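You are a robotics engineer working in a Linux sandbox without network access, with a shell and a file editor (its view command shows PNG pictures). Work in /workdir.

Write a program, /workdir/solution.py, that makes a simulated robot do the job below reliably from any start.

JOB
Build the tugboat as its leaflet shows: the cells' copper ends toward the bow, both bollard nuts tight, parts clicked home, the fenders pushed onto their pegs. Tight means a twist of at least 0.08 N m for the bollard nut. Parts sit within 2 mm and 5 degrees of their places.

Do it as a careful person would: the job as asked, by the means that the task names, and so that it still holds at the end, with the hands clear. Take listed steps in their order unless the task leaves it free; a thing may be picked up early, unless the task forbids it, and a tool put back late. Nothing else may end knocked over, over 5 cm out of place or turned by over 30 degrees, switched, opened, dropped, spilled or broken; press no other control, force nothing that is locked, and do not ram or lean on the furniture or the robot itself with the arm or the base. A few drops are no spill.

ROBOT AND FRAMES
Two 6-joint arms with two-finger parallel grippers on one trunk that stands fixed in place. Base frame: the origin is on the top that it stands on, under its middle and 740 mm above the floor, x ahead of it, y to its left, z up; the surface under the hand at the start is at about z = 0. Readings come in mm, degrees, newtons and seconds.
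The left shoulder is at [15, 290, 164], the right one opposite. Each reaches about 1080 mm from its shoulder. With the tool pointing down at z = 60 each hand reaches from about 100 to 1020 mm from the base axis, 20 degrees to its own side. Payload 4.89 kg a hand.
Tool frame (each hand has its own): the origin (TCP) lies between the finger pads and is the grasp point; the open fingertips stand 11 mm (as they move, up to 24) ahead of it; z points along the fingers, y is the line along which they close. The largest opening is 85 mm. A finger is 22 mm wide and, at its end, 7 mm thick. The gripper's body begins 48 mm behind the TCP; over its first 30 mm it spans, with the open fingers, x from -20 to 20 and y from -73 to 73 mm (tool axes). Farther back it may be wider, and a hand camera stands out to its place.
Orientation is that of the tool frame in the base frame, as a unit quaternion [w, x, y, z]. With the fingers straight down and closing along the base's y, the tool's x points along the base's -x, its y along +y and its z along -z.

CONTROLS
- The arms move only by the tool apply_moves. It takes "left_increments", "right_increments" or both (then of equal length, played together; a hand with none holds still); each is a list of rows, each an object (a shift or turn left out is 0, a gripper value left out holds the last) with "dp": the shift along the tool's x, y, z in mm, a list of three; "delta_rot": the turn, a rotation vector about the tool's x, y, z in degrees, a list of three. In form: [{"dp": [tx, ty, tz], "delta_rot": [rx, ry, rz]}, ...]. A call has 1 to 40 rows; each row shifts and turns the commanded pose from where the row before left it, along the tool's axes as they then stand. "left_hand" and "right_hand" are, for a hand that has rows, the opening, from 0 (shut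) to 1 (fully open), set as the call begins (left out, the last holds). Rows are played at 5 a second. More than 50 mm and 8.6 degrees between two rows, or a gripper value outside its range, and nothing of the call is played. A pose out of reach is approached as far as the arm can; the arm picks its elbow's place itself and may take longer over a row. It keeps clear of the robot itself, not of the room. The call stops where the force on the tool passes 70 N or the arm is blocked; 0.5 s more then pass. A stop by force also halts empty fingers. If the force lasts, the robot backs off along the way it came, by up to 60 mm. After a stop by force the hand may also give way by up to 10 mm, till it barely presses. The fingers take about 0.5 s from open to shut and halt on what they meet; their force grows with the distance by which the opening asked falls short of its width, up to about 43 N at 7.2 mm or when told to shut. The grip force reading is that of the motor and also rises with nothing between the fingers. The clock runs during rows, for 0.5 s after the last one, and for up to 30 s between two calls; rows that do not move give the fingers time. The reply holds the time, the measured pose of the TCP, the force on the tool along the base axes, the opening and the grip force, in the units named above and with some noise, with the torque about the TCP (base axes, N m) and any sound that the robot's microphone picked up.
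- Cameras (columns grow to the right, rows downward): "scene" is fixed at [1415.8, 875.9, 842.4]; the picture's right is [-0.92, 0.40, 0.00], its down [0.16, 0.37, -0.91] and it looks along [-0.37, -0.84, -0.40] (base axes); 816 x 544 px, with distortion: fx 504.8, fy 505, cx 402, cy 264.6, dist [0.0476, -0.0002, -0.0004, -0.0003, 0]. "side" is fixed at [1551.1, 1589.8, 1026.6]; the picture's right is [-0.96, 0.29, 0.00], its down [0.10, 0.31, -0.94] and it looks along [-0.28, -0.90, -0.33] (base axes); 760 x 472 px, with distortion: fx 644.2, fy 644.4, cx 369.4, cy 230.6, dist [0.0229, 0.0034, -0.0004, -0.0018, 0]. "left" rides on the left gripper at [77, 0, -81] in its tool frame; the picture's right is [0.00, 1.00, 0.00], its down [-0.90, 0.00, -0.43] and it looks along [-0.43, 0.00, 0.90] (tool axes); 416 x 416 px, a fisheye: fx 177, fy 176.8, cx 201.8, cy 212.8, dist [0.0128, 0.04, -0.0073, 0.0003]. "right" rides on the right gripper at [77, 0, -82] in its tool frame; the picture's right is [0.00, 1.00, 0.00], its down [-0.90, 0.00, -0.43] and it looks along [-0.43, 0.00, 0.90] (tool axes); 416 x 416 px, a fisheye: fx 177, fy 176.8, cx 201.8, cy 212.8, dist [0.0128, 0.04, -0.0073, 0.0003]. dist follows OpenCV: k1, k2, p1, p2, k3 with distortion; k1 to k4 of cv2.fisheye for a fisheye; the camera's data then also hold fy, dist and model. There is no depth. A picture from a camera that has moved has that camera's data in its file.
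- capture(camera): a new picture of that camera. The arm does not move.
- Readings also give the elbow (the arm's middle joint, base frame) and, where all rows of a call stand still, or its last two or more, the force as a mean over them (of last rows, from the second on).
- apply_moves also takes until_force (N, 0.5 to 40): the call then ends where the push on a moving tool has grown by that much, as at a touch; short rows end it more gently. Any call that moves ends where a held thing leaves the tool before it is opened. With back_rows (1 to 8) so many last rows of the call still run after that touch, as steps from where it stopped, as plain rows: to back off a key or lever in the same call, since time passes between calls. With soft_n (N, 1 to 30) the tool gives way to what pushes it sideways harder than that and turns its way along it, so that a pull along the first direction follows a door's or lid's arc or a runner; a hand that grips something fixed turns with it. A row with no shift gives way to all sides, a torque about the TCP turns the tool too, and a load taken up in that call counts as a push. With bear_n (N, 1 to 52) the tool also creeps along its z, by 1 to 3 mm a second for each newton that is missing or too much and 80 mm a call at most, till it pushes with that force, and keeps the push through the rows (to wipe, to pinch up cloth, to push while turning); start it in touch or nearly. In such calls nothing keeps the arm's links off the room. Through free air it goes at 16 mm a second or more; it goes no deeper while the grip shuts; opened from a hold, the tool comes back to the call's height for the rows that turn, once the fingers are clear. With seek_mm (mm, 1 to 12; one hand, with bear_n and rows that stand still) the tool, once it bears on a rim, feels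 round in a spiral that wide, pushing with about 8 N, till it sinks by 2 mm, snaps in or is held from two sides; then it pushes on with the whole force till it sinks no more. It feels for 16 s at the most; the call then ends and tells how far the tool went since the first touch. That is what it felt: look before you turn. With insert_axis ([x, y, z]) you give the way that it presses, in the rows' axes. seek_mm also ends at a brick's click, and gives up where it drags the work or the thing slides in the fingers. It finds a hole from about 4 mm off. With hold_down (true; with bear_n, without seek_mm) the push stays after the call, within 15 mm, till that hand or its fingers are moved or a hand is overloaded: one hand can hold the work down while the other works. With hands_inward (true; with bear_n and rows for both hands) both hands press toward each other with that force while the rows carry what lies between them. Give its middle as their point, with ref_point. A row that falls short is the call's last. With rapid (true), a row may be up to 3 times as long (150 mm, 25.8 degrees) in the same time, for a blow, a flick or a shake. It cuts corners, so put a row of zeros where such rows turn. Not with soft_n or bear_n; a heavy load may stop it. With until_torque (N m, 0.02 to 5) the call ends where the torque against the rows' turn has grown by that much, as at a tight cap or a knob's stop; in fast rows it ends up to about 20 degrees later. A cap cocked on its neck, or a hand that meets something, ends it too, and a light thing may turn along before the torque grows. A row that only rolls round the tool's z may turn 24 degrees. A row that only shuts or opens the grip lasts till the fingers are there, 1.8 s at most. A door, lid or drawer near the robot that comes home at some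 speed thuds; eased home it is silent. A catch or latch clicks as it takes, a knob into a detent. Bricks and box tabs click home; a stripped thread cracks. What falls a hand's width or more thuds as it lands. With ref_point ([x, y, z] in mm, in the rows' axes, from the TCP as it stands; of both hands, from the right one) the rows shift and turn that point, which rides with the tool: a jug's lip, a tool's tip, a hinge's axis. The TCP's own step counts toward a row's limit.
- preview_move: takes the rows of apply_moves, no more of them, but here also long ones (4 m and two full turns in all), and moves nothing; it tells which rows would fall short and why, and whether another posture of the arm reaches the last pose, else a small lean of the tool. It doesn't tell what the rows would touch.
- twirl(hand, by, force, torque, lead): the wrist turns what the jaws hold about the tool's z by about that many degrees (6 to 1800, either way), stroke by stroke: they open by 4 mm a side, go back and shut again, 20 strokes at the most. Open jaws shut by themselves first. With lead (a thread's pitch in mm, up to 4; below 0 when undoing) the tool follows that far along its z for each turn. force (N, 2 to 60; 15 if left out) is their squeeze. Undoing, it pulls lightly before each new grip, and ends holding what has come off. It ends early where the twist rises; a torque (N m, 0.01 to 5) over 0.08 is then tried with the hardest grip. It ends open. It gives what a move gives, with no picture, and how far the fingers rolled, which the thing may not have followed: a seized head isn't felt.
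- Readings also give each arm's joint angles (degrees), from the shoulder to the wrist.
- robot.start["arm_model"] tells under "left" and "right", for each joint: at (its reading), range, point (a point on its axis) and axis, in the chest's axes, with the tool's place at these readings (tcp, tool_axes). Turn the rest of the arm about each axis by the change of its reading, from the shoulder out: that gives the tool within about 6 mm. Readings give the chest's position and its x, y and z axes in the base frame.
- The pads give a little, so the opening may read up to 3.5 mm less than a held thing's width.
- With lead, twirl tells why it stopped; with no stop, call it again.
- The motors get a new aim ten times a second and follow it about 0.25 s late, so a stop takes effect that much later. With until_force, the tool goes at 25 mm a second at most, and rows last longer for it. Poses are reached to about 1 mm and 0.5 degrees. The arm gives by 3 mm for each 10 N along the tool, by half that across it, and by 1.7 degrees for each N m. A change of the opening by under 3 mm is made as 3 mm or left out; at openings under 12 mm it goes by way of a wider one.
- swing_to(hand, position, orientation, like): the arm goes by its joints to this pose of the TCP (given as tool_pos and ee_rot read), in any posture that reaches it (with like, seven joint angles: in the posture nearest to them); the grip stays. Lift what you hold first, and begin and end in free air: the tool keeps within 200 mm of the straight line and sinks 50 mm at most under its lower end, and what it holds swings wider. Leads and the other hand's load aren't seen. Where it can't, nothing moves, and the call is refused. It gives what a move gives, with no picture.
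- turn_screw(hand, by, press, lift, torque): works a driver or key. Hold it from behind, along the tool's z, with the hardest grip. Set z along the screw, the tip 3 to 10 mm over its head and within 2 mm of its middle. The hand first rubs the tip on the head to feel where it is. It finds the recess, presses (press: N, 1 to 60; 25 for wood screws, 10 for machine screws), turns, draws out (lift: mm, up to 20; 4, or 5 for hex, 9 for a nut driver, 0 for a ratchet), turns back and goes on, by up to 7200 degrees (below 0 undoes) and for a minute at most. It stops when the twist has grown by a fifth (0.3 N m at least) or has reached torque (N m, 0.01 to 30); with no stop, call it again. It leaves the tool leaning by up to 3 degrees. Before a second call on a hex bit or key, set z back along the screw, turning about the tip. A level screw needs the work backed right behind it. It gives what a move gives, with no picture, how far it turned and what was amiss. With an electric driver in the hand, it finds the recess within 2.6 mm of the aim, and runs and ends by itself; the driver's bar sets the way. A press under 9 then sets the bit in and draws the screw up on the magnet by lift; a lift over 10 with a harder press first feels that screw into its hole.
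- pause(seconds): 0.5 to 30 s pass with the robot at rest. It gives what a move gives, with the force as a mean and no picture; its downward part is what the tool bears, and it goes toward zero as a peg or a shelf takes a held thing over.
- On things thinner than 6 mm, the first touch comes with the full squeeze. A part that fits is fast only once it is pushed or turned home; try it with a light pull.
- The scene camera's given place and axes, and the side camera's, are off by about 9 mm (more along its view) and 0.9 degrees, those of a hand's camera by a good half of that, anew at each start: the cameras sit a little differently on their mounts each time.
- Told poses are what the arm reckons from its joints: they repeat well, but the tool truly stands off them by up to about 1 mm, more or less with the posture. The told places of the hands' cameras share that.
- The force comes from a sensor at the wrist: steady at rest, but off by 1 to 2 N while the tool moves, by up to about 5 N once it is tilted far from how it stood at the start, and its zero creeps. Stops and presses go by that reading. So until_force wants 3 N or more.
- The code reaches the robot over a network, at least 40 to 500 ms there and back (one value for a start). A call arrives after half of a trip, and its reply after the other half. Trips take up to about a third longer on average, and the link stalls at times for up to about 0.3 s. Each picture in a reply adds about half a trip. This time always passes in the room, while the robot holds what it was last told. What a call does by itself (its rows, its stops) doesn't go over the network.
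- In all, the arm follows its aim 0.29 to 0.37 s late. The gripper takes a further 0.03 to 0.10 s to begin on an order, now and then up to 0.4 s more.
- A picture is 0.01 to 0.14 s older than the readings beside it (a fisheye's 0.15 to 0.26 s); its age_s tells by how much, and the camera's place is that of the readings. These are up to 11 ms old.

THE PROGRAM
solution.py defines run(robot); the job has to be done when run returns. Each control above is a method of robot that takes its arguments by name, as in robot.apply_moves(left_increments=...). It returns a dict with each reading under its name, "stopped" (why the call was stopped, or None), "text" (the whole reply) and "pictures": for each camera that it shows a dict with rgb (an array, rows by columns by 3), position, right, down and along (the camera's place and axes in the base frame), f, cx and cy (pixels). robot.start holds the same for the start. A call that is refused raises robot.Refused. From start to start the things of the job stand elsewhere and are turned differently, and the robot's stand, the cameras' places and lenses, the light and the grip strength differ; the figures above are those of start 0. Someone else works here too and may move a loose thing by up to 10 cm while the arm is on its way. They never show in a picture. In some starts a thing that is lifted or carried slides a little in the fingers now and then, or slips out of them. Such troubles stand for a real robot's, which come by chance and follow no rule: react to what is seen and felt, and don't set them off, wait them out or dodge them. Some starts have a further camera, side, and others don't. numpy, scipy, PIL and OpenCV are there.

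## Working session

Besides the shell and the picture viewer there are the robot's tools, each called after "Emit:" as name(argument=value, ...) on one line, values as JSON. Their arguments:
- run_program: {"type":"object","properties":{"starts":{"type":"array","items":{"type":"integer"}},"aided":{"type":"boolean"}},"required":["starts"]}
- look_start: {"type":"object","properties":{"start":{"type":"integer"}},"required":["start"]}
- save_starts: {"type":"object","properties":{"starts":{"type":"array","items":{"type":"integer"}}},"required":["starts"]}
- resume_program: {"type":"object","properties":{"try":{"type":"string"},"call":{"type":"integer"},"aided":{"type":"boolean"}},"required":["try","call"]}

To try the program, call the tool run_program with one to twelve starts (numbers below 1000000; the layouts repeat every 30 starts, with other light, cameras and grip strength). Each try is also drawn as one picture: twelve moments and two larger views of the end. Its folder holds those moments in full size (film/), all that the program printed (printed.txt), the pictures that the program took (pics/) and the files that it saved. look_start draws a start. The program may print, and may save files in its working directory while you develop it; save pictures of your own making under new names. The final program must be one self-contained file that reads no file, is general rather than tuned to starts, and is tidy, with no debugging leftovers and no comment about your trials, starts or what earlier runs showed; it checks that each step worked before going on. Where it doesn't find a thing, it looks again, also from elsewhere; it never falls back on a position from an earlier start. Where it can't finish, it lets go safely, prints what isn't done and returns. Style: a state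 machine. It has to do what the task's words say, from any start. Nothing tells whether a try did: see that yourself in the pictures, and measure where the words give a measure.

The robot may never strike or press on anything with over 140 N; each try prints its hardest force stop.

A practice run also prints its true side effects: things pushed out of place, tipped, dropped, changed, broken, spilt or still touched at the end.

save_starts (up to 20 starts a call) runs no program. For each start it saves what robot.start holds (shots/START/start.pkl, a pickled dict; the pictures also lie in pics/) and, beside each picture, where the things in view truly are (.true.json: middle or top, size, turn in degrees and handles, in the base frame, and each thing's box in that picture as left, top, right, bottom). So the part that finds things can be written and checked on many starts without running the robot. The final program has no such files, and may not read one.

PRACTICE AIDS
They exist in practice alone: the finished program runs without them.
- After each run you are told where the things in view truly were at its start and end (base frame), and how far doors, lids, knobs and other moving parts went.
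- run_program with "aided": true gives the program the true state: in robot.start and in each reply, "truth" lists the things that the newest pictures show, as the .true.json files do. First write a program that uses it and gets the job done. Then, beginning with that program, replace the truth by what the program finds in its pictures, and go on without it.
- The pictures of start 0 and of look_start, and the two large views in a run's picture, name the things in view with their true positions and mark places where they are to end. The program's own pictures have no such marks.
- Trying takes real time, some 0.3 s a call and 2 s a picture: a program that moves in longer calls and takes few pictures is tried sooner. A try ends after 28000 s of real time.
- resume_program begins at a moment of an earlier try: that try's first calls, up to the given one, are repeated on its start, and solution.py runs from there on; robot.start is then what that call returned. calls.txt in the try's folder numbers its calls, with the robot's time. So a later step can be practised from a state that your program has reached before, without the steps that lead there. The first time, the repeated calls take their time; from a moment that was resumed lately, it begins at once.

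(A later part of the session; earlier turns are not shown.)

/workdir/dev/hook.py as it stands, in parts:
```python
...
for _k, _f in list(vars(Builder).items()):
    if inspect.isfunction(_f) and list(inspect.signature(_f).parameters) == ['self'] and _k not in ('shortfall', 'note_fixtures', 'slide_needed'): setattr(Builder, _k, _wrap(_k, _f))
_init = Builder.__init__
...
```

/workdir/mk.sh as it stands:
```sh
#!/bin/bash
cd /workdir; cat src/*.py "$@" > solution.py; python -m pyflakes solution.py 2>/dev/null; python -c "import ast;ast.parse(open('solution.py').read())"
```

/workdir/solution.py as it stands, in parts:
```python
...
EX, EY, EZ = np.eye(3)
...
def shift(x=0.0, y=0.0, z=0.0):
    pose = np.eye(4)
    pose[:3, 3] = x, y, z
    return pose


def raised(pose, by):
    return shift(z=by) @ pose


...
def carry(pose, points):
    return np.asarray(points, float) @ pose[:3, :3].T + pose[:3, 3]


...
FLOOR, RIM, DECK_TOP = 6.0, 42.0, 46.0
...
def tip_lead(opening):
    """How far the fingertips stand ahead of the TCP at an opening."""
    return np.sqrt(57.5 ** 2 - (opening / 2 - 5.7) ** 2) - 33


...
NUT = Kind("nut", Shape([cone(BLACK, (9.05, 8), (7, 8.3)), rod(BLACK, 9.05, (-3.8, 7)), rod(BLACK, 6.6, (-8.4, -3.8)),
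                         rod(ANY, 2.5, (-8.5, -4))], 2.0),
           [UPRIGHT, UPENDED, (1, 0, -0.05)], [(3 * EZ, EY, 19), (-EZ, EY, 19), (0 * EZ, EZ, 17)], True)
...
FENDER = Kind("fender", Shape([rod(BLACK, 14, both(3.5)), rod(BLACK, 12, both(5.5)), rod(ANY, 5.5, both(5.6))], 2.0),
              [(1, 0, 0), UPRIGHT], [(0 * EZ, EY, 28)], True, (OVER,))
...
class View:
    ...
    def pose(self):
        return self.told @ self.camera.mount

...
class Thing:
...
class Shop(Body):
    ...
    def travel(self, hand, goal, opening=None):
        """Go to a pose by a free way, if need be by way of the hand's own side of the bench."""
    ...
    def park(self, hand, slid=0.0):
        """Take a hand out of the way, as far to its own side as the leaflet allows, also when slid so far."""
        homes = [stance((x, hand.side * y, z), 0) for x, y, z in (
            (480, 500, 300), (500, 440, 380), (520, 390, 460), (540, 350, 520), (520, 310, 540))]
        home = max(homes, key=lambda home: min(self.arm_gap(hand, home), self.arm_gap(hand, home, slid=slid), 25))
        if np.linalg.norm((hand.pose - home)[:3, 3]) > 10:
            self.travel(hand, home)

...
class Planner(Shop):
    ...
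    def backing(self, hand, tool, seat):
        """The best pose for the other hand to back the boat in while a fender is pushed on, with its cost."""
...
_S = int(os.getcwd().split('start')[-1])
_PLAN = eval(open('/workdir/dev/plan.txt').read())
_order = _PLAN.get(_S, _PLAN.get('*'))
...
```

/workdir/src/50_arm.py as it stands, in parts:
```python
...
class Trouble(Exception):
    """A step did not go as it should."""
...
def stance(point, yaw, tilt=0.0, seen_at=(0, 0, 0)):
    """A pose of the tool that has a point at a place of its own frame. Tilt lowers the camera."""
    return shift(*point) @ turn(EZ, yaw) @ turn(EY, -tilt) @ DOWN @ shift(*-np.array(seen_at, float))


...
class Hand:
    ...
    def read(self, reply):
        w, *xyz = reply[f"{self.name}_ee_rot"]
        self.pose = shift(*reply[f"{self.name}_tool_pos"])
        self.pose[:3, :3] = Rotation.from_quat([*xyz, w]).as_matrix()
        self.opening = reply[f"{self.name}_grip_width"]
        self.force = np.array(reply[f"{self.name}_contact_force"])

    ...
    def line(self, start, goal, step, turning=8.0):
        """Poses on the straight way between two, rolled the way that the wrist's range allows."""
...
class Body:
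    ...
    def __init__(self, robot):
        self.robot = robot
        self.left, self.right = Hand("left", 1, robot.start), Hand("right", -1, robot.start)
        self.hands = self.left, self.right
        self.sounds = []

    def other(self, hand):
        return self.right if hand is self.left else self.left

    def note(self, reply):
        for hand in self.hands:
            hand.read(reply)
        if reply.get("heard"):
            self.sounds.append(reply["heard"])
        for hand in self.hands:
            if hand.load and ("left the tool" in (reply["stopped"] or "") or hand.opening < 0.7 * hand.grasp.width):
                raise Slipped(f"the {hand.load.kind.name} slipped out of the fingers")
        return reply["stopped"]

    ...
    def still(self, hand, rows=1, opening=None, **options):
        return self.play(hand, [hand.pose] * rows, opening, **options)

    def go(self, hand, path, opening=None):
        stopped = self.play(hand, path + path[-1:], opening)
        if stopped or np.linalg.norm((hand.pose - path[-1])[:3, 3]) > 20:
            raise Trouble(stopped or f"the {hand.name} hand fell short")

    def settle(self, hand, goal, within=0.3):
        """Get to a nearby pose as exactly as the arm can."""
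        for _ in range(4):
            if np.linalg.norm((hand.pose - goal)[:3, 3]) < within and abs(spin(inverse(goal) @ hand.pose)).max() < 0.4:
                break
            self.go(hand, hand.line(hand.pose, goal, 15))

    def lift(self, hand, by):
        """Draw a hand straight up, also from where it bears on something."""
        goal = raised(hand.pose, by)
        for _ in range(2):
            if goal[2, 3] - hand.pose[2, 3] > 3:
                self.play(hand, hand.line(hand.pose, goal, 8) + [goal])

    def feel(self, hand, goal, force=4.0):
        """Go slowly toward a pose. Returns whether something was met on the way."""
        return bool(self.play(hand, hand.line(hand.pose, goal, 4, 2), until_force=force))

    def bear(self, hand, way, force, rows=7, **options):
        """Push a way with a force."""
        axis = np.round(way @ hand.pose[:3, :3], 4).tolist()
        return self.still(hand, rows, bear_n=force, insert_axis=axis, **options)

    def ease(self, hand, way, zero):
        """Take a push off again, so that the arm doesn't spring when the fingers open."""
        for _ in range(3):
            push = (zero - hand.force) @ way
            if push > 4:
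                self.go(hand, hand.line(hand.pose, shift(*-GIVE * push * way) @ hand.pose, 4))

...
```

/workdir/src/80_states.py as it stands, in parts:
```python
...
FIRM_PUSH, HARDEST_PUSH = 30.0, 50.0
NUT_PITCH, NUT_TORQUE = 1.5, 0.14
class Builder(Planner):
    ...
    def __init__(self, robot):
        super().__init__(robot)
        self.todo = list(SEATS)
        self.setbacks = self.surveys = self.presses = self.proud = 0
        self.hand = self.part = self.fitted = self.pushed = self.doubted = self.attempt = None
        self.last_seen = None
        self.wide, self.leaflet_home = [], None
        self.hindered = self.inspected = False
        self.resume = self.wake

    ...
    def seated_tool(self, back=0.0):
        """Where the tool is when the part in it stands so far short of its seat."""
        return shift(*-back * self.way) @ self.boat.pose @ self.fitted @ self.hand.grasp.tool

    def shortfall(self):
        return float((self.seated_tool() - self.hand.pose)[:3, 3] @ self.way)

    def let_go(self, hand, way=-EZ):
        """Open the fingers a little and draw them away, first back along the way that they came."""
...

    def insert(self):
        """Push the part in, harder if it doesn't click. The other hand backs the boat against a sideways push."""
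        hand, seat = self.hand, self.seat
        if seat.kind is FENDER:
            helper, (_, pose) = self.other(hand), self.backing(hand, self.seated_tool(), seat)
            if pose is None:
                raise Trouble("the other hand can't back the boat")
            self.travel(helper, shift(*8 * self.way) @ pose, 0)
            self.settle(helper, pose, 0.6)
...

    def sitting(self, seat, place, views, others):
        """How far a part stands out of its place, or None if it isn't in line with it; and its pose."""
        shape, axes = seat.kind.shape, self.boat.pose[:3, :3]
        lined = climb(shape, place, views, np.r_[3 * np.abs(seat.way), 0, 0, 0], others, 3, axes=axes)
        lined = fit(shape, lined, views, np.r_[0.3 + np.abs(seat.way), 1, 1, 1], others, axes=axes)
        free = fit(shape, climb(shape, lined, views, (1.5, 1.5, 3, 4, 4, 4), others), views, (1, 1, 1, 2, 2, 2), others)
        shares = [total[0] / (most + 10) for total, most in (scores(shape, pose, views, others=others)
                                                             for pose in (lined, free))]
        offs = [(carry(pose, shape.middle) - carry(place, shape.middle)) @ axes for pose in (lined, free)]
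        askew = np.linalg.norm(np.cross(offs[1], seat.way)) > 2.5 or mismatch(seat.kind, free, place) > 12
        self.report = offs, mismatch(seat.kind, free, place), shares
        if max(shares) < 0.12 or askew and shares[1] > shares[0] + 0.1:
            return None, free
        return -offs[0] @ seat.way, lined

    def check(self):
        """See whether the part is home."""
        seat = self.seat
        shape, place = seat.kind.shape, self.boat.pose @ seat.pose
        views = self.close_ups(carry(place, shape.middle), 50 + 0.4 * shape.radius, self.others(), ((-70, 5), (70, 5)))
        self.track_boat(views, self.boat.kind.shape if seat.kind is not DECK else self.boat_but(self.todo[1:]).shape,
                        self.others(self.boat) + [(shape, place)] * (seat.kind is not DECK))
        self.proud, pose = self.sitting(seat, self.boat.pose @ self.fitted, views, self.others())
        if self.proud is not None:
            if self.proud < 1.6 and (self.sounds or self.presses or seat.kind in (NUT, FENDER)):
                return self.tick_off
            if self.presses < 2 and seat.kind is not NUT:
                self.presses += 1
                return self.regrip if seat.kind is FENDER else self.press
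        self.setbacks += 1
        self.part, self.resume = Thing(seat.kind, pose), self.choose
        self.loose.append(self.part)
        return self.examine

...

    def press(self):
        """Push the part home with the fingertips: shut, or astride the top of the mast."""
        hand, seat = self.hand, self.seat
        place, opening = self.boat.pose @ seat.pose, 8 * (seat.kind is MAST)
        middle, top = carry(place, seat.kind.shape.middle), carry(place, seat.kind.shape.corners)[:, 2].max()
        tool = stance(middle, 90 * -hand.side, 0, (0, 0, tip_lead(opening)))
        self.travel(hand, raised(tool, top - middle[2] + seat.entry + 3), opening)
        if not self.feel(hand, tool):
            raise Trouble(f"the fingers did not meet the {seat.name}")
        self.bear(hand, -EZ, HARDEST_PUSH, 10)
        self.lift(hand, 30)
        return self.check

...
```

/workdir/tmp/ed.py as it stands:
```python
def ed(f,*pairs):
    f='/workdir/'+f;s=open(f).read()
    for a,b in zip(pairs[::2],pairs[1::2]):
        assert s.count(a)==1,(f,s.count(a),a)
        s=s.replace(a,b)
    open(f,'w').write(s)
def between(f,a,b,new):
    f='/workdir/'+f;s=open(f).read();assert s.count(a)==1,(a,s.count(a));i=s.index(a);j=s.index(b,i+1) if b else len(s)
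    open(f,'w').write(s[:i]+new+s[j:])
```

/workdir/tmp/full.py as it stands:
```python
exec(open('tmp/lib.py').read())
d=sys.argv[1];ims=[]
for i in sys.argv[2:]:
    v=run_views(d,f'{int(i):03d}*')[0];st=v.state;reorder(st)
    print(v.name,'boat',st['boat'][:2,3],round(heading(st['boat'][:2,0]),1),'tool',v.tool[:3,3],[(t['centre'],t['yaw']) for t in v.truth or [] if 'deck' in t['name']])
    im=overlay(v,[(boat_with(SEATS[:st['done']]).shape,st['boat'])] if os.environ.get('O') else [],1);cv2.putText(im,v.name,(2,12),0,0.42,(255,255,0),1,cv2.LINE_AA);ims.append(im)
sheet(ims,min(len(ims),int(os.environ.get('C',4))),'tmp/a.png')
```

```bash
cd /workdir && python3 - <<'E'
exec(open('tmp/ed.py').read())
F='src/80_states.py'
between(F,"    def insert(self):","    def sitting(",'''    def shove(self, forces):
        """Push the part along its way with one force after another, till it clicks."""
        for force in forces:
            if not self.clicked:
                self.bear(self.hand, self.way, force)

    def insert(self):
        """Push the part in. The other hand backs the boat against a push from the side."""
        hand, seat = self.hand, self.seat
        if seat.kind is FENDER:
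            helper, (_, pose) = self.other(hand), self.backing(hand, self.seated_tool(), seat)
            if pose is None:
                raise Trouble("the other hand can't back the boat")
            self.travel(helper, shift(*8 * self.way) @ pose, 0)
            self.settle(helper, pose, 0.6)
        self.settle(hand, self.seated_tool(min(seat.entry + 3, self.shortfall())))
        zero, self.clicked, self.pushed = hand.force, False, (hand, hand.load)
        forces = {NUT: [5], FENDER: [HARDEST_PUSH if self.presses else FIRM_PUSH]}.get(seat.kind, [FIRM_PUSH, HARDEST_PUSH])
        self.feel(hand, self.seated_tool(-3))
        self.shove(forces)
        if self.shortfall() > seat.entry - 2 and not self.clicked:
            self.ease(hand, self.way, zero)
            self.bear(hand, self.way, max(forces[0], 8), seek_mm=4)
            self.shove(forces)
        if seat.kind is NUT:
            return self.start_nut
        self.ease(hand, self.way, zero)
        if seat.kind is FENDER:
            self.go(helper, helper.line(helper.pose, shift(*12 * self.way) @ helper.pose, 5))
        self.resume = self.check
        self.let_go(hand, self.way)
        return self.check

    def twirl(self, hand, degrees, torque):
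        return self.note(self.robot.twirl(hand=hand.name, by=degrees, force=15, torque=torque, lead=NUT_PITCH))

    def start_nut(self):
        if self.shortfall() > self.seat.entry - 2:
            raise Trouble("the nut does not go onto its stud")
        self.hand.load, self.resume, self.tight = None, self.check, False
        self.twirl(self.hand, 450, 0.05)
        self.proud = self.shortfall()
        return self.tighten

    def tighten(self):
        """One hand holds the deck down at the far end while the other screws the nut tight."""
        grip = stance(self.seated_tool(self.proud)[:3, 3], 0)
        side = np.sign(grip[1, 3] - self.boat.pose[1, 3])
        hand = next(hand for hand in self.hands if hand.side == side)
        helper = self.other(hand)
        if hand is not self.hand or self.presses:
            self.park(helper)
            self.travel(hand, raised(grip, 25), 32)
            self.settle(hand, grip)
        self.hand = hand
        place = carry(self.boat.pose, (-79 if self.seat.pose[0, 3] > 0 else 68, 0, DECK_TOP))
        rest = stance(place, 90 * side, 12, (11, 0, tip_lead(0)))
        self.travel(helper, raised(rest, 10), 0)
        self.feel(helper, raised(rest, -4))
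        self.bear(helper, -EZ, 10, hold_down=True)
        for _ in range(4):
            stopped = self.twirl(hand, 1080, NUT_TORQUE)
            if stopped:
                break
        self.tight = "torque" in (stopped or "")
        self.lift(hand, 30)
        self.lift(helper, 30)
        return self.check

''')
between(F,"        if self.proud is not None:","    def press(self):",'''        firm = {NUT: self.tight, FENDER: True}.get(seat.kind, self.clicked or self.presses)
        if self.proud is not None and self.proud < 1.6 and firm:
            return self.tick_off
        if self.proud is not None and self.presses < 2:
            self.presses += 1
            if seat.kind not in (NUT, FENDER):
                return self.press
            self.hand = self.pushed[0]
            return self.tighten if seat.kind is NUT else self.regrip
        self.setbacks += 1
        self.part, self.resume = Thing(seat.kind, pose), self.choose
        self.loose.append(self.part)
        return self.examine

    def regrip(self):
        """Take hold of the part again, to push it further."""
        hand, load = self.pushed
        self.park(self.other(hand))
        self.travel(hand, self.seated_tool(self.proud + 16), hand.grasp.opening)
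        self.settle(hand, self.seated_tool(self.proud))
        self.still(hand, 2, 0)
        hand.load = load
        return self.insert

''')
ed(F,"self.hindered = self.inspected = False","self.hindered = self.tight = self.inspected = False")
ed('src/50_arm.py',"self.sounds = []","self.clicked = False",'''        if reply.get("heard"):
            self.sounds.append(reply["heard"])
''','''        self.clicked |= any(sound in str(reply.get("heard")) for sound in ("snap", "click"))
''')
ed('dev/hook.py',"('shortfall', 'note_fixtures', 'slide_needed')","('shortfall', 'note_fixtures', 'slide_needed')")
open('dev/plan.txt','w').write(repr({'*':None}))
E
grep -n "sounds" src/*.py dev/hook.py; rm -f dev/resume.txt; ./mk.sh dev/hook.py; python3 -c "import solution" ; rm -f trace.txt; awk 'length>120' solution.py | wc -l
```

```text
26
```

```bash
cd /workdir && grep -h MB runs/015_*/printed.txt runs/014_*/printed.txt runs/020*/printed.txt; free -m; df -h /workdir | tail -1; du -sh runs
```

```text
troubles {'4pick': 17} MB 352
troubles {'1pick': 17} MB 269
troubles {'3pick': 17} MB 274
troubles {'3pick': 16} MB 301
troubles {'6pick': 17} MB 352
troubles {'3pick': 17} MB 288
troubles {'3pick': 17} MB 289
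troubles {'0pick': 1, '5pick': 17} MB 357
troubles {} MB 247
               total        used        free      shared  buff/cache   available
Mem:            3984         356        3450          13         417        3628
Swap:              0           0           0
/dev/vda        252G  5.3G   76G   7% /
3.7G	runs
```

Emit:
run_program(starts=[5,13,0,6,7,9,21,1], aided=true)

```text
start 5: the program ran to its end; ended at 1896 s after 850 calls; force stops 0; side effects: none; picture: runs/021_start5/film.png
truly, at the start (base frame, mm): ballast slug middle [657.0, -156.0, 20.0], turned 77.0 degrees; ballast slug middle [622.0, -322.0, 20.0], turned 171.0 degrees; tugboat deck middle [610.0, -10.0, 26.0], turned 90.0 degrees; tire fender middle [459.0, -266.0, 27.0], turned 90.0 degrees; tire fender middle [459.0, -206.0, 27.0], turned 90.0 degrees; tire fender middle [411.0, -266.0, 27.0], turned 90.0 degrees; tire fender middle [411.0, -206.0, 27.0], turned 90.0 degrees; boat motor middle [509.0, -176.0, 17.0], turned 96.0 degrees; green cell middle [681.0, -340.0, 7.0], turned 51.0 degrees; green cell middle [465.0, -328.0, 16.0], turned -164.0 degrees; bollard nut middle [483.0, 291.0, 18.0], turned 92.0 degrees; bollard nut middle [665.0, 238.0, 18.0], turned 24.0 degrees; tugboat cabin middle [420.0, 205.0, 29.0], turned 90.0 degrees; tow winch middle [693.0, 147.0, 10.0], turned 23.0 degrees; wheelhouse middle [493.0, 160.0, 26.0], turned -45.0 degrees; smokestack middle [585.0, 153.0, 31.0], turned 90.0 degrees
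truly, at the end (base frame, mm): ballast slug middle [464.0, 28.0, 26.0], turned 28.0 degrees; ballast slug middle [465.0, 59.0, 26.0], turned 43.0 degrees; tugboat deck middle [463.0, -7.0, 58.0], turned 88.0 degrees; tire fender middle [460.0, -266.0, 27.0], turned 90.0 degrees; tire fender middle [460.0, -206.0, 27.0], turned 90.0 degrees; tire fender middle [412.0, -266.0, 27.0], turned 90.0 degrees; tire fender middle [412.0, -206.0, 27.0], turned 90.0 degrees; boat motor middle [461.0, -81.0, 29.0], turned 88.0 degrees; green cell middle [478.0, -25.0, 28.0], turned 88.0 degrees; green cell middle [448.0, -24.0, 28.0], turned 88.0 degrees; bollard nut middle [466.0, 87.0, 63.0], turned -15.0 degrees; bollard nut middle [460.0, -109.0, 64.0], turned 92.0 degrees; tugboat cabin middle [421.0, 205.0, 29.0], turned 90.0 degrees; tow winch middle [551.0, 96.0, 19.0], turned -151.0 degrees; wheelhouse middle [494.0, 160.0, 26.0], turned -45.0 degrees; smokestack middle [586.0, 153.0, 31.0], turned 90.0 degrees
Not fitted: winch, cabin, smokestack, wheelhouse, stack ring, roof, mast, forward starboard fender, aft starboard fender, forward port fender, aft port fender
troubles {'3examine': 1} MB 381

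start 13: the program ran to its end; ended at 2366 s after 1042 calls; force stops 0; side effects: none; picture: runs/021_start13/film.png
truly, at the start (base frame, mm): ballast slug middle [584.0, -176.0, 20.0], turned 88.0 degrees; ballast slug middle [508.0, -353.0, 10.0], turned 172.0 degrees; tugboat deck middle [610.0, -10.0, 26.0], turned 90.0 degrees; tire fender middle [459.0, -266.0, 27.0], turned 90.0 degrees; tire fender middle [459.0, -206.0, 27.0], turned 90.0 degrees; tire fender middle [411.0, -266.0, 27.0], turned 90.0 degrees; tire fender middle [411.0, -206.0, 27.0], turned 90.0 degrees; boat motor middle [371.0, -351.0, 10.0], turned 8.0 degrees; green cell middle [632.0, -250.0, 16.0], turned 179.0 degrees; green cell middle [642.0, -311.0, 16.0], turned 73.0 degrees; bollard nut middle [593.0, 301.0, 18.0], turned 81.0 degrees; bollard nut middle [437.0, 309.0, 18.0], turned -18.0 degrees; tugboat cabin middle [426.0, 245.0, 29.0], turned 2.0 degrees; tow winch middle [633.0, 262.0, 19.0], turned -76.0 degrees; wheelhouse middle [508.0, 162.0, 26.0], turned 90.0 degrees; smokestack middle [650.0, 345.0, 13.0], turned 95.0 degrees
truly, at the end (base frame, mm): ballast slug middle [471.0, 51.0, 26.0], turned 160.0 degrees; ballast slug middle [471.0, 19.0, 26.0], turned -54.0 degrees; tugboat deck middle [471.0, -14.0, 58.0], turned 90.0 degrees; tire fender middle [418.0, 0.0, 36.0], turned 90.0 degrees; tire fender middle [418.0, -60.0, 36.0], turned 90.0 degrees; tire fender middle [525.0, 0.0, 36.0], turned -90.0 degrees; tire fender middle [525.0, -60.0, 36.0], turned -90.0 degrees; boat motor middle [472.0, -89.0, 29.0], turned 90.0 degrees; green cell middle [456.0, -33.0, 28.0], turned 90.0 degrees; green cell middle [486.0, -33.0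, 28.0], turned 90.0 degrees; bollard nut middle [472.0, -117.0, 64.0], turned 173.0 degrees; bollard nut middle [471.0, 79.0, 63.0], turned -46.0 degrees; tugboat cabin middle [471.0, -2.0, 75.0], turned 90.0 degrees; tow winch middle [471.0, -72.0, 68.0], turned -90.0 degrees; wheelhouse middle [471.0, 17.0, 102.0], turned 90.0 degrees; smokestack middle [471.0, -27.0, 107.0], turned 123.0 degrees
troubles {'3pick': 1} MB 475

start 0: the program ran to its end; ended at 2396 s after 1059 calls; force stops 0; side effects: none; picture: runs/021_start0/film.png
truly, at the start (base frame, mm): ballast slug middle [587.0, -413.0, 20.0], turned -73.0 degrees; ballast slug middle [619.0, -281.0, 20.0], turned 131.0 degrees; tugboat deck middle [610.0, -110.0, 26.0], turned 90.0 degrees; tire fender middle [459.0, -366.0, 27.0], turned 90.0 degrees; tire fender middle [459.0, -306.0, 27.0], turned 90.0 degrees; tire fender middle [411.0, -366.0, 27.0], turned 90.0 degrees; tire fender middle [411.0, -306.0, 27.0], turned 90.0 degrees; boat motor middle [650.0, -426.0, 17.0], turned 90.0 degrees; green cell middle [508.0, -263.0, 16.0], turned 1.0 degrees; green cell middle [531.0, -410.0, 16.0], turned 170.0 degrees; bollard nut middle [601.0, 41.0, 18.0], turned 68.0 degrees; bollard nut middle [635.0, 184.0, 18.0], turned -92.0 degrees; tugboat cabin middle [419.0, 134.0, 29.0], turned -162.0 degrees; tow winch middle [633.0, 89.0, 19.0], turned -78.0 degrees; wheelhouse middle [508.0, 62.0, 26.0], turned 90.0 degrees; smokestack middle [432.0, 266.0, 13.0], turned -83.0 degrees
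truly, at the end (base frame, mm): ballast slug middle [468.0, -79.0, 26.0], turned -48.0 degrees; ballast slug middle [469.0, -47.0, 26.0], turned -119.0 degrees; tugboat deck middle [468.0, -113.0, 58.0], turned 89.0 degrees; tire fender middle [460.0, -366.0, 27.0], turned 90.0 degrees; tire fender middle [460.0, -306.0, 27.0], turned 90.0 degrees; tire fender middle [412.0, -366.0, 27.0], turned 90.0 degrees; tire fender middle [412.0, -306.0, 27.0], turned 90.0 degrees; boat motor middle [466.0, -187.0, 29.0], turned 89.0 degrees; green cell middle [482.0, -131.0, 28.0], turned 89.0 degrees; green cell middle [452.0, -131.0, 28.0], turned 89.0 degrees; bollard nut middle [465.0, -215.0, 64.0], turned -68.0 degrees; bollard nut middle [469.0, -19.0, 64.0], turned -67.0 degrees; tugboat cabin middle [468.0, -101.0, 75.0], turned 89.0 degrees; tow winch middle [466.0, -171.0, 68.0], turned -91.0 degrees; wheelhouse middle [509.0, 62.0, 26.0], turned 90.0 degrees; smokestack middle [421.0, 99.0, 22.0], turned -60.0 degrees
Not fitted: smokestack, wheelhouse, stack ring, roof, mast, forward starboard fender, aft starboard fender, forward port fender, aft port fender
troubles {'1examine': 1} MB 384

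start 6: the program ran to its end; ended at 2381 s after 1059 calls; force stops 0; side effects: none; picture: runs/021_start6/film.png
truly, at the start (base frame, mm): ballast slug middle [515.0, -255.0, 20.0], turned -6.0 degrees; ballast slug middle [597.0, -264.0, 20.0], turned -133.0 degrees; tugboat deck middle [610.0, -110.0, 26.0], turned 90.0 degrees; tire fender middle [459.0, -366.0, 27.0], turned 90.0 degrees; tire fender middle [459.0, -306.0, 27.0], turned 90.0 degrees; tire fender middle [411.0, -366.0, 27.0], turned 90.0 degrees; tire fender middle [411.0, -306.0, 27.0], turned 90.0 degrees; boat motor middle [693.0, -282.0, 10.0], turned -167.0 degrees; green cell middle [599.0, -319.0, 16.0], turned -138.0 degrees; green cell middle [592.0, -439.0, 7.0], turned -1.0 degrees; bollard nut middle [495.0, 257.0, 9.0], turned 61.0 degrees; bollard nut middle [574.0, 202.0, 18.0], turned 8.0 degrees; tugboat cabin middle [350.0, 171.0, 27.0], turned 15.0 degrees; tow winch middle [684.0, 64.0, 14.0], turned -47.0 degrees; wheelhouse middle [452.0, 206.0, 26.0], turned -96.0 degrees; smokestack middle [505.0, 49.0, 22.0], turned -9.0 degrees
truly, at the end (base frame, mm): ballast slug middle [472.0, -40.0, 26.0], turned -89.0 degrees; ballast slug middle [471.0, -72.0, 26.0], turned -98.0 degrees; tugboat deck middle [470.0, -105.0, 58.0], turned 88.0 degrees; tire fender middle [460.0, -366.0, 27.0], turned 90.0 degrees; tire fender middle [460.0, -306.0, 27.0], turned 90.0 degrees; tire fender middle [412.0, -366.0, 27.0], turned 90.0 degrees; tire fender middle [412.0, -306.0, 27.0], turned 90.0 degrees; boat motor middle [468.0, -180.0, 29.0], turned 88.0 degrees; green cell middle [455.0, -123.0, 28.0], turned 88.0 degrees; green cell middle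 [485.0, -124.0, 28.0], turned 88.0 degrees; bollard nut middle [467.0, -208.0, 64.0], turned 105.0 degrees; bollard nut middle [473.0, -12.0, 63.0], turned -54.0 degrees; tugboat cabin middle [471.0, -93.0, 75.0], turned 88.0 degrees; tow winch middle [468.0, -163.0, 68.0], turned -92.0 degrees; wheelhouse middle [471.0, -74.0, 102.0], turned 88.0 degrees; smokestack middle [470.0, -118.0, 107.0], turned -144.0 degrees
Not fitted: mast, forward starboard fender, aft starboard fender, forward port fender, aft port fender
troubles {'3examine': 1, '14pick': 12} MB 375

start 7: the program ran to its end; ended at 2265 s after 1051 calls; force stops 0; side effects: none; picture: runs/021_start7/film.png
truly, at the start (base frame, mm): ballast slug middle [624.0, -275.0, 20.0], turned -52.0 degrees; ballast slug middle [697.0, -236.0, 10.0], turned 84.0 degrees; tugboat deck middle [610.0, 40.0, 26.0], turned 90.0 degrees; tire fender middle [459.0, -216.0, 27.0], turned 90.0 degrees; tire fender middle [459.0, -156.0, 27.0], turned 90.0 degrees; tire fender middle [411.0, -216.0, 27.0], turned 90.0 degrees; tire fender middle [411.0, -156.0, 27.0], turned 90.0 degrees; boat motor middle [363.0, -288.0, 13.0], turned 31.0 degrees; green cell middle [519.0, -138.0, 16.0], turned -84.0 degrees; green cell middle [528.0, -268.0, 16.0], turned 26.0 degrees; bollard nut middle [655.0, 262.0, 18.0], turned 90.0 degrees; bollard nut middle [695.0, 348.0, 9.0], turned 97.0 degrees; tugboat cabin middle [420.0, 269.0, 29.0], turned 147.0 degrees; tow winch middle [641.0, 208.0, 19.0], turned -157.0 degrees; wheelhouse middle [508.0, 212.0, 26.0], turned 90.0 degrees; smokestack middle [564.0, 202.0, 22.0], turned -171.0 degrees
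truly, at the end (base frame, mm): ballast slug middle [467.0, 107.0, 26.0], turned -47.0 degrees; ballast slug middle [467.0, 75.0, 26.0], turned 2.0 degrees; tugboat deck middle [468.0, 41.0, 58.0], turned 91.0 degrees; tire fender middle [414.0, -5.0, 36.0], turned -89.0 degrees; tire fender middle [414.0, 55.0, 36.0], turned -89.0 degrees; tire fender middle [521.0, 56.0, 36.0], turned 91.0 degrees; tire fender middle [522.0, -4.0, 36.0], turned 91.0 degrees; boat motor middle [468.0, -34.0, 29.0], turned 90.0 degrees; green cell middle [483.0, 23.0, 28.0], turned 91.0 degrees; green cell middle [453.0, 22.0, 28.0], turned 91.0 degrees; bollard nut middle [467.0, 135.0, 63.0], turned 88.0 degrees; bollard nut middle [469.0, -61.0, 64.0], turned -134.0 degrees; tugboat cabin middle [467.0, 53.0, 75.0], turned 91.0 degrees; tow winch middle [469.0, -17.0, 68.0], turned 91.0 degrees; wheelhouse middle [467.0, 72.0, 102.0], turned 91.0 degrees; smokestack middle [468.0, 28.0, 107.0], turned 84.0 degrees
troubles {} MB 469

start 9: the program ran to its end; ended at 2632 s after 1139 calls; force stops 0; side effects: none; picture: runs/021_start9/film.png
truly, at the start (base frame, mm): ballast slug middle [455.0, -457.0, 10.0], turned -178.0 degrees; ballast slug middle [702.0, -127.0, 10.0], turned -89.0 degrees; tugboat deck middle [610.0, -110.0, 26.0], turned 90.0 degrees; tire fender middle [459.0, -366.0, 27.0], turned 90.0 degrees; tire fender middle [459.0, -306.0, 27.0], turned 90.0 degrees; tire fender middle [411.0, -366.0, 27.0], turned 90.0 degrees; tire fender middle [411.0, -306.0, 27.0], turned 90.0 degrees; boat motor middle [581.0, -290.0, 17.0], turned -102.0 degrees; green cell middle [561.0, -421.0, 16.0], turned -53.0 degrees; green cell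 middle [519.0, -271.0, 16.0], turned 169.0 degrees; bollard nut middle [635.0, 59.0, 18.0], turned -20.0 degrees; bollard nut middle [719.0, 81.0, 9.0], turned 142.0 degrees; tugboat cabin middle [440.0, 81.0, 29.0], turned -31.0 degrees; tow winch middle [510.0, 206.0, 19.0], turned -138.0 degrees; wheelhouse middle [548.0, 53.0, 26.0], turned 157.0 degrees; smokestack middle [662.0, 255.0, 13.0], turned 103.0 degrees
truly, at the end (base frame, mm): ballast slug middle [473.0, -47.0, 26.0], turned 87.0 degrees; ballast slug middle [474.0, -79.0, 26.0], turned 70.0 degrees; tugboat deck middle [474.0, -112.0, 58.0], turned 90.0 degrees; tire fender middle [421.0, -158.0, 36.0], turned 90.0 degrees; tire fender middle [420.0, -98.0, 36.0], turned 90.0 degrees; tire fender middle [528.0, -97.0, 36.0], turned -90.0 degrees; tire fender middle [528.0, -157.0, 36.0], turned 91.0 degrees; boat motor middle [475.0, -187.0, 29.0], turned 91.0 degrees; green cell middle [459.0, -131.0, 28.0], turned 90.0 degrees; green cell middle [489.0, -130.0, 28.0], turned 91.0 degrees; bollard nut middle [473.0, -19.0, 63.0], turned -31.0 degrees; bollard nut middle [475.0, -215.0, 63.0], turned 167.0 degrees; tugboat cabin middle [474.0, -100.0, 75.0], turned 90.0 degrees; tow winch middle [474.0, -170.0, 68.0], turned -90.0 degrees; wheelhouse middle [474.0, -81.0, 102.0], turned 90.0 degrees; smokestack middle [474.0, -125.0, 107.0], turned 164.0 degrees
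troubles {'7examine': 1} MB 437

start 21: the program ran to its end; ended at 3485 s after 1374 calls; force stops 1, the hardest at 88 N; side effects: none; picture: runs/021_start21/film.png
truly, at the start (base frame, mm): ballast slug middle [623.0, -281.0, 20.0], turned 150.0 degrees; ballast slug middle [562.0, -455.0, 10.0], turned 175.0 degrees; tugboat deck middle [610.0, -110.0, 26.0], turned 90.0 degrees; tire fender middle [459.0, -366.0, 27.0], turned 90.0 degrees; tire fender middle [459.0, -306.0, 27.0], turned 90.0 degrees; tire fender middle [411.0, -366.0, 27.0], turned 90.0 degrees; tire fender middle [411.0, -306.0, 27.0], turned 90.0 degrees; boat motor middle [528.0, -288.0, 17.0], turned 25.0 degrees; green cell middle [494.0, -386.0, 16.0], turned 82.0 degrees; green cell middle [673.0, -487.0, 7.0], turned 27.0 degrees; bollard nut middle [669.0, 78.0, 18.0], turned -169.0 degrees; bollard nut middle [625.0, 172.0, 18.0], turned -10.0 degrees; tugboat cabin middle [388.0, 178.0, 29.0], turned 108.0 degrees; tow winch middle [680.0, 212.0, 14.0], turned 9.0 degrees; wheelhouse middle [524.0, 63.0, 26.0], turned -90.0 degrees; smokestack middle [484.0, 199.0, 22.0], turned -41.0 degrees
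truly, at the end (base frame, mm): ballast slug middle [455.0, 1.0, 26.0], turned -60.0 degrees; ballast slug middle [445.0, -30.0, 26.0], turned 32.0 degrees; tugboat deck middle [434.0, -62.0, 58.0], turned 71.0 degrees; tire fender middle [526.0, -285.0, 23.0], turned -60.0 degrees; tire fender middle [387.0, -30.0, 36.0], turned -109.0 degrees; tire fender middle [489.0, -65.0, 36.0], turned -109.0 degrees; tire fender middle [469.0, -122.0, 36.0], turned -109.0 degrees; boat motor middle [409.0, -133.0, 29.0], turned 71.0 degrees; green cell middle [413.0, -74.0, 28.0], turned 71.0 degrees; green cell middle [442.0, -84.0, 28.0], turned 71.0 degrees; bollard nut middle [400.0, -159.0, 63.0], turned -154.0 degrees; bollard nut middle [464.0, 27.0, 63.0], turned -15.0 degrees; tugboat cabin middle [438.0, -51.0, 75.0], turned 71.0 degrees; tow winch middle [415.0, -117.0, 68.0], turned 71.0 degrees; wheelhouse middle [444.0, -33.0, 102.0], turned 71.0 degrees; smokestack middle [430.0, -74.0, 107.0], turned 124.0 degrees
Not fitted: aft port fender
troubles {'LEANT': 1, '10insert': 1, '10pick': 1} MB 461

start 1: the program ran to its end; ended at 2694 s after 1182 calls; force stops 0; side effects: none; picture: runs/021_start1/film.png
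truly, at the start (base frame, mm): ballast slug middle [597.0, -255.0, 20.0], turned -109.0 degrees; ballast slug middle [646.0, -346.0, 20.0], turned -98.0 degrees; tugboat deck middle [610.0, -110.0, 26.0], turned 90.0 degrees; tire fender middle [459.0, -366.0, 27.0], turned 90.0 degrees; tire fender middle [459.0, -306.0, 27.0], turned 90.0 degrees; tire fender middle [411.0, -366.0, 27.0], turned 90.0 degrees; tire fender middle [411.0, -306.0, 27.0], turned 90.0 degrees; boat motor middle [456.0, -427.0, 17.0], turned -179.0 degrees; green cell middle [657.0, -289.0, 16.0], turned 36.0 degrees; green cell middle [705.0, -419.0, 7.0], turned -79.0 degrees; bollard nut middle [510.0, 120.0, 18.0], turned -150.0 degrees; bollard nut middle [558.0, 207.0, 18.0], turned 150.0 degrees; tugboat cabin middle [353.0, 169.0, 27.0], turned 156.0 degrees; tow winch middle [706.0, -204.0, 13.0], turned -2.0 degrees; wheelhouse middle [508.0, 62.0, 26.0], turned 90.0 degrees; smokestack middle [585.0, 53.0, 31.0], turned 90.0 degrees
truly, at the end (base frame, mm): ballast slug middle [496.0, -88.0, 26.0], turned 90.0 degrees; ballast slug middle [487.0, -119.0, 26.0], turned 37.0 degrees; tugboat deck middle [479.0, -152.0, 58.0], turned 75.0 degrees; tire fender middle [561.0, 4.0, 23.0], turned -180.0 degrees; tire fender middle [462.0, -307.0, 27.0], turned 90.0 degrees; tire fender middle [518.0, -209.0, 36.0], turned -105.0 degrees; tire fender middle [533.0, -152.0, 36.0], turned -105.0 degrees; boat motor middle [458.0, -224.0, 29.0], turned 74.0 degrees; green cell middle [459.0, -165.0, 28.0], turned 75.0 degrees; green cell middle [488.0, -173.0, 29.0], turned 75.0 degrees; bollard nut middle [451.0, -250.0, 64.0], turned -151.0 degrees; bollard nut middle [503.0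, -61.0, 63.0], turned 12.0 degrees; tugboat cabin middle [482.0, -140.0, 75.0], turned 75.0 degrees; tow winch middle [463.0, -208.0, 68.0], turned 75.0 degrees; wheelhouse middle [487.0, -122.0, 102.0], turned 75.0 degrees; smokestack middle [475.0, -164.0, 107.0], turned 97.0 degrees
Not fitted: forward port fender, aft port fender
troubles {'1pick': 1, '17align': 1, '17seek_boat': 15} MB 397
```

```bash
cd /workdir && wc -l src/* && ls runs | tail -20
```

```text
    19 src/00_head.py
   208 src/10_geom.py
   217 src/20_kit.py
   384 src/30_view.py
   275 src/40_find.py
   184 src/50_arm.py
   116 src/60_shop.py
   212 src/70_plan.py
   550 src/80_states.py
  2165 total
015_start13
015_start15
015_start17
015_start21
015_start26
015_start5
015_start6
016_start5
017_start13
018_start13
019_start13
020_start5
021_start0
021_start1
021_start13
021_start21
021_start5
021_start6
021_start7
021_start9
```

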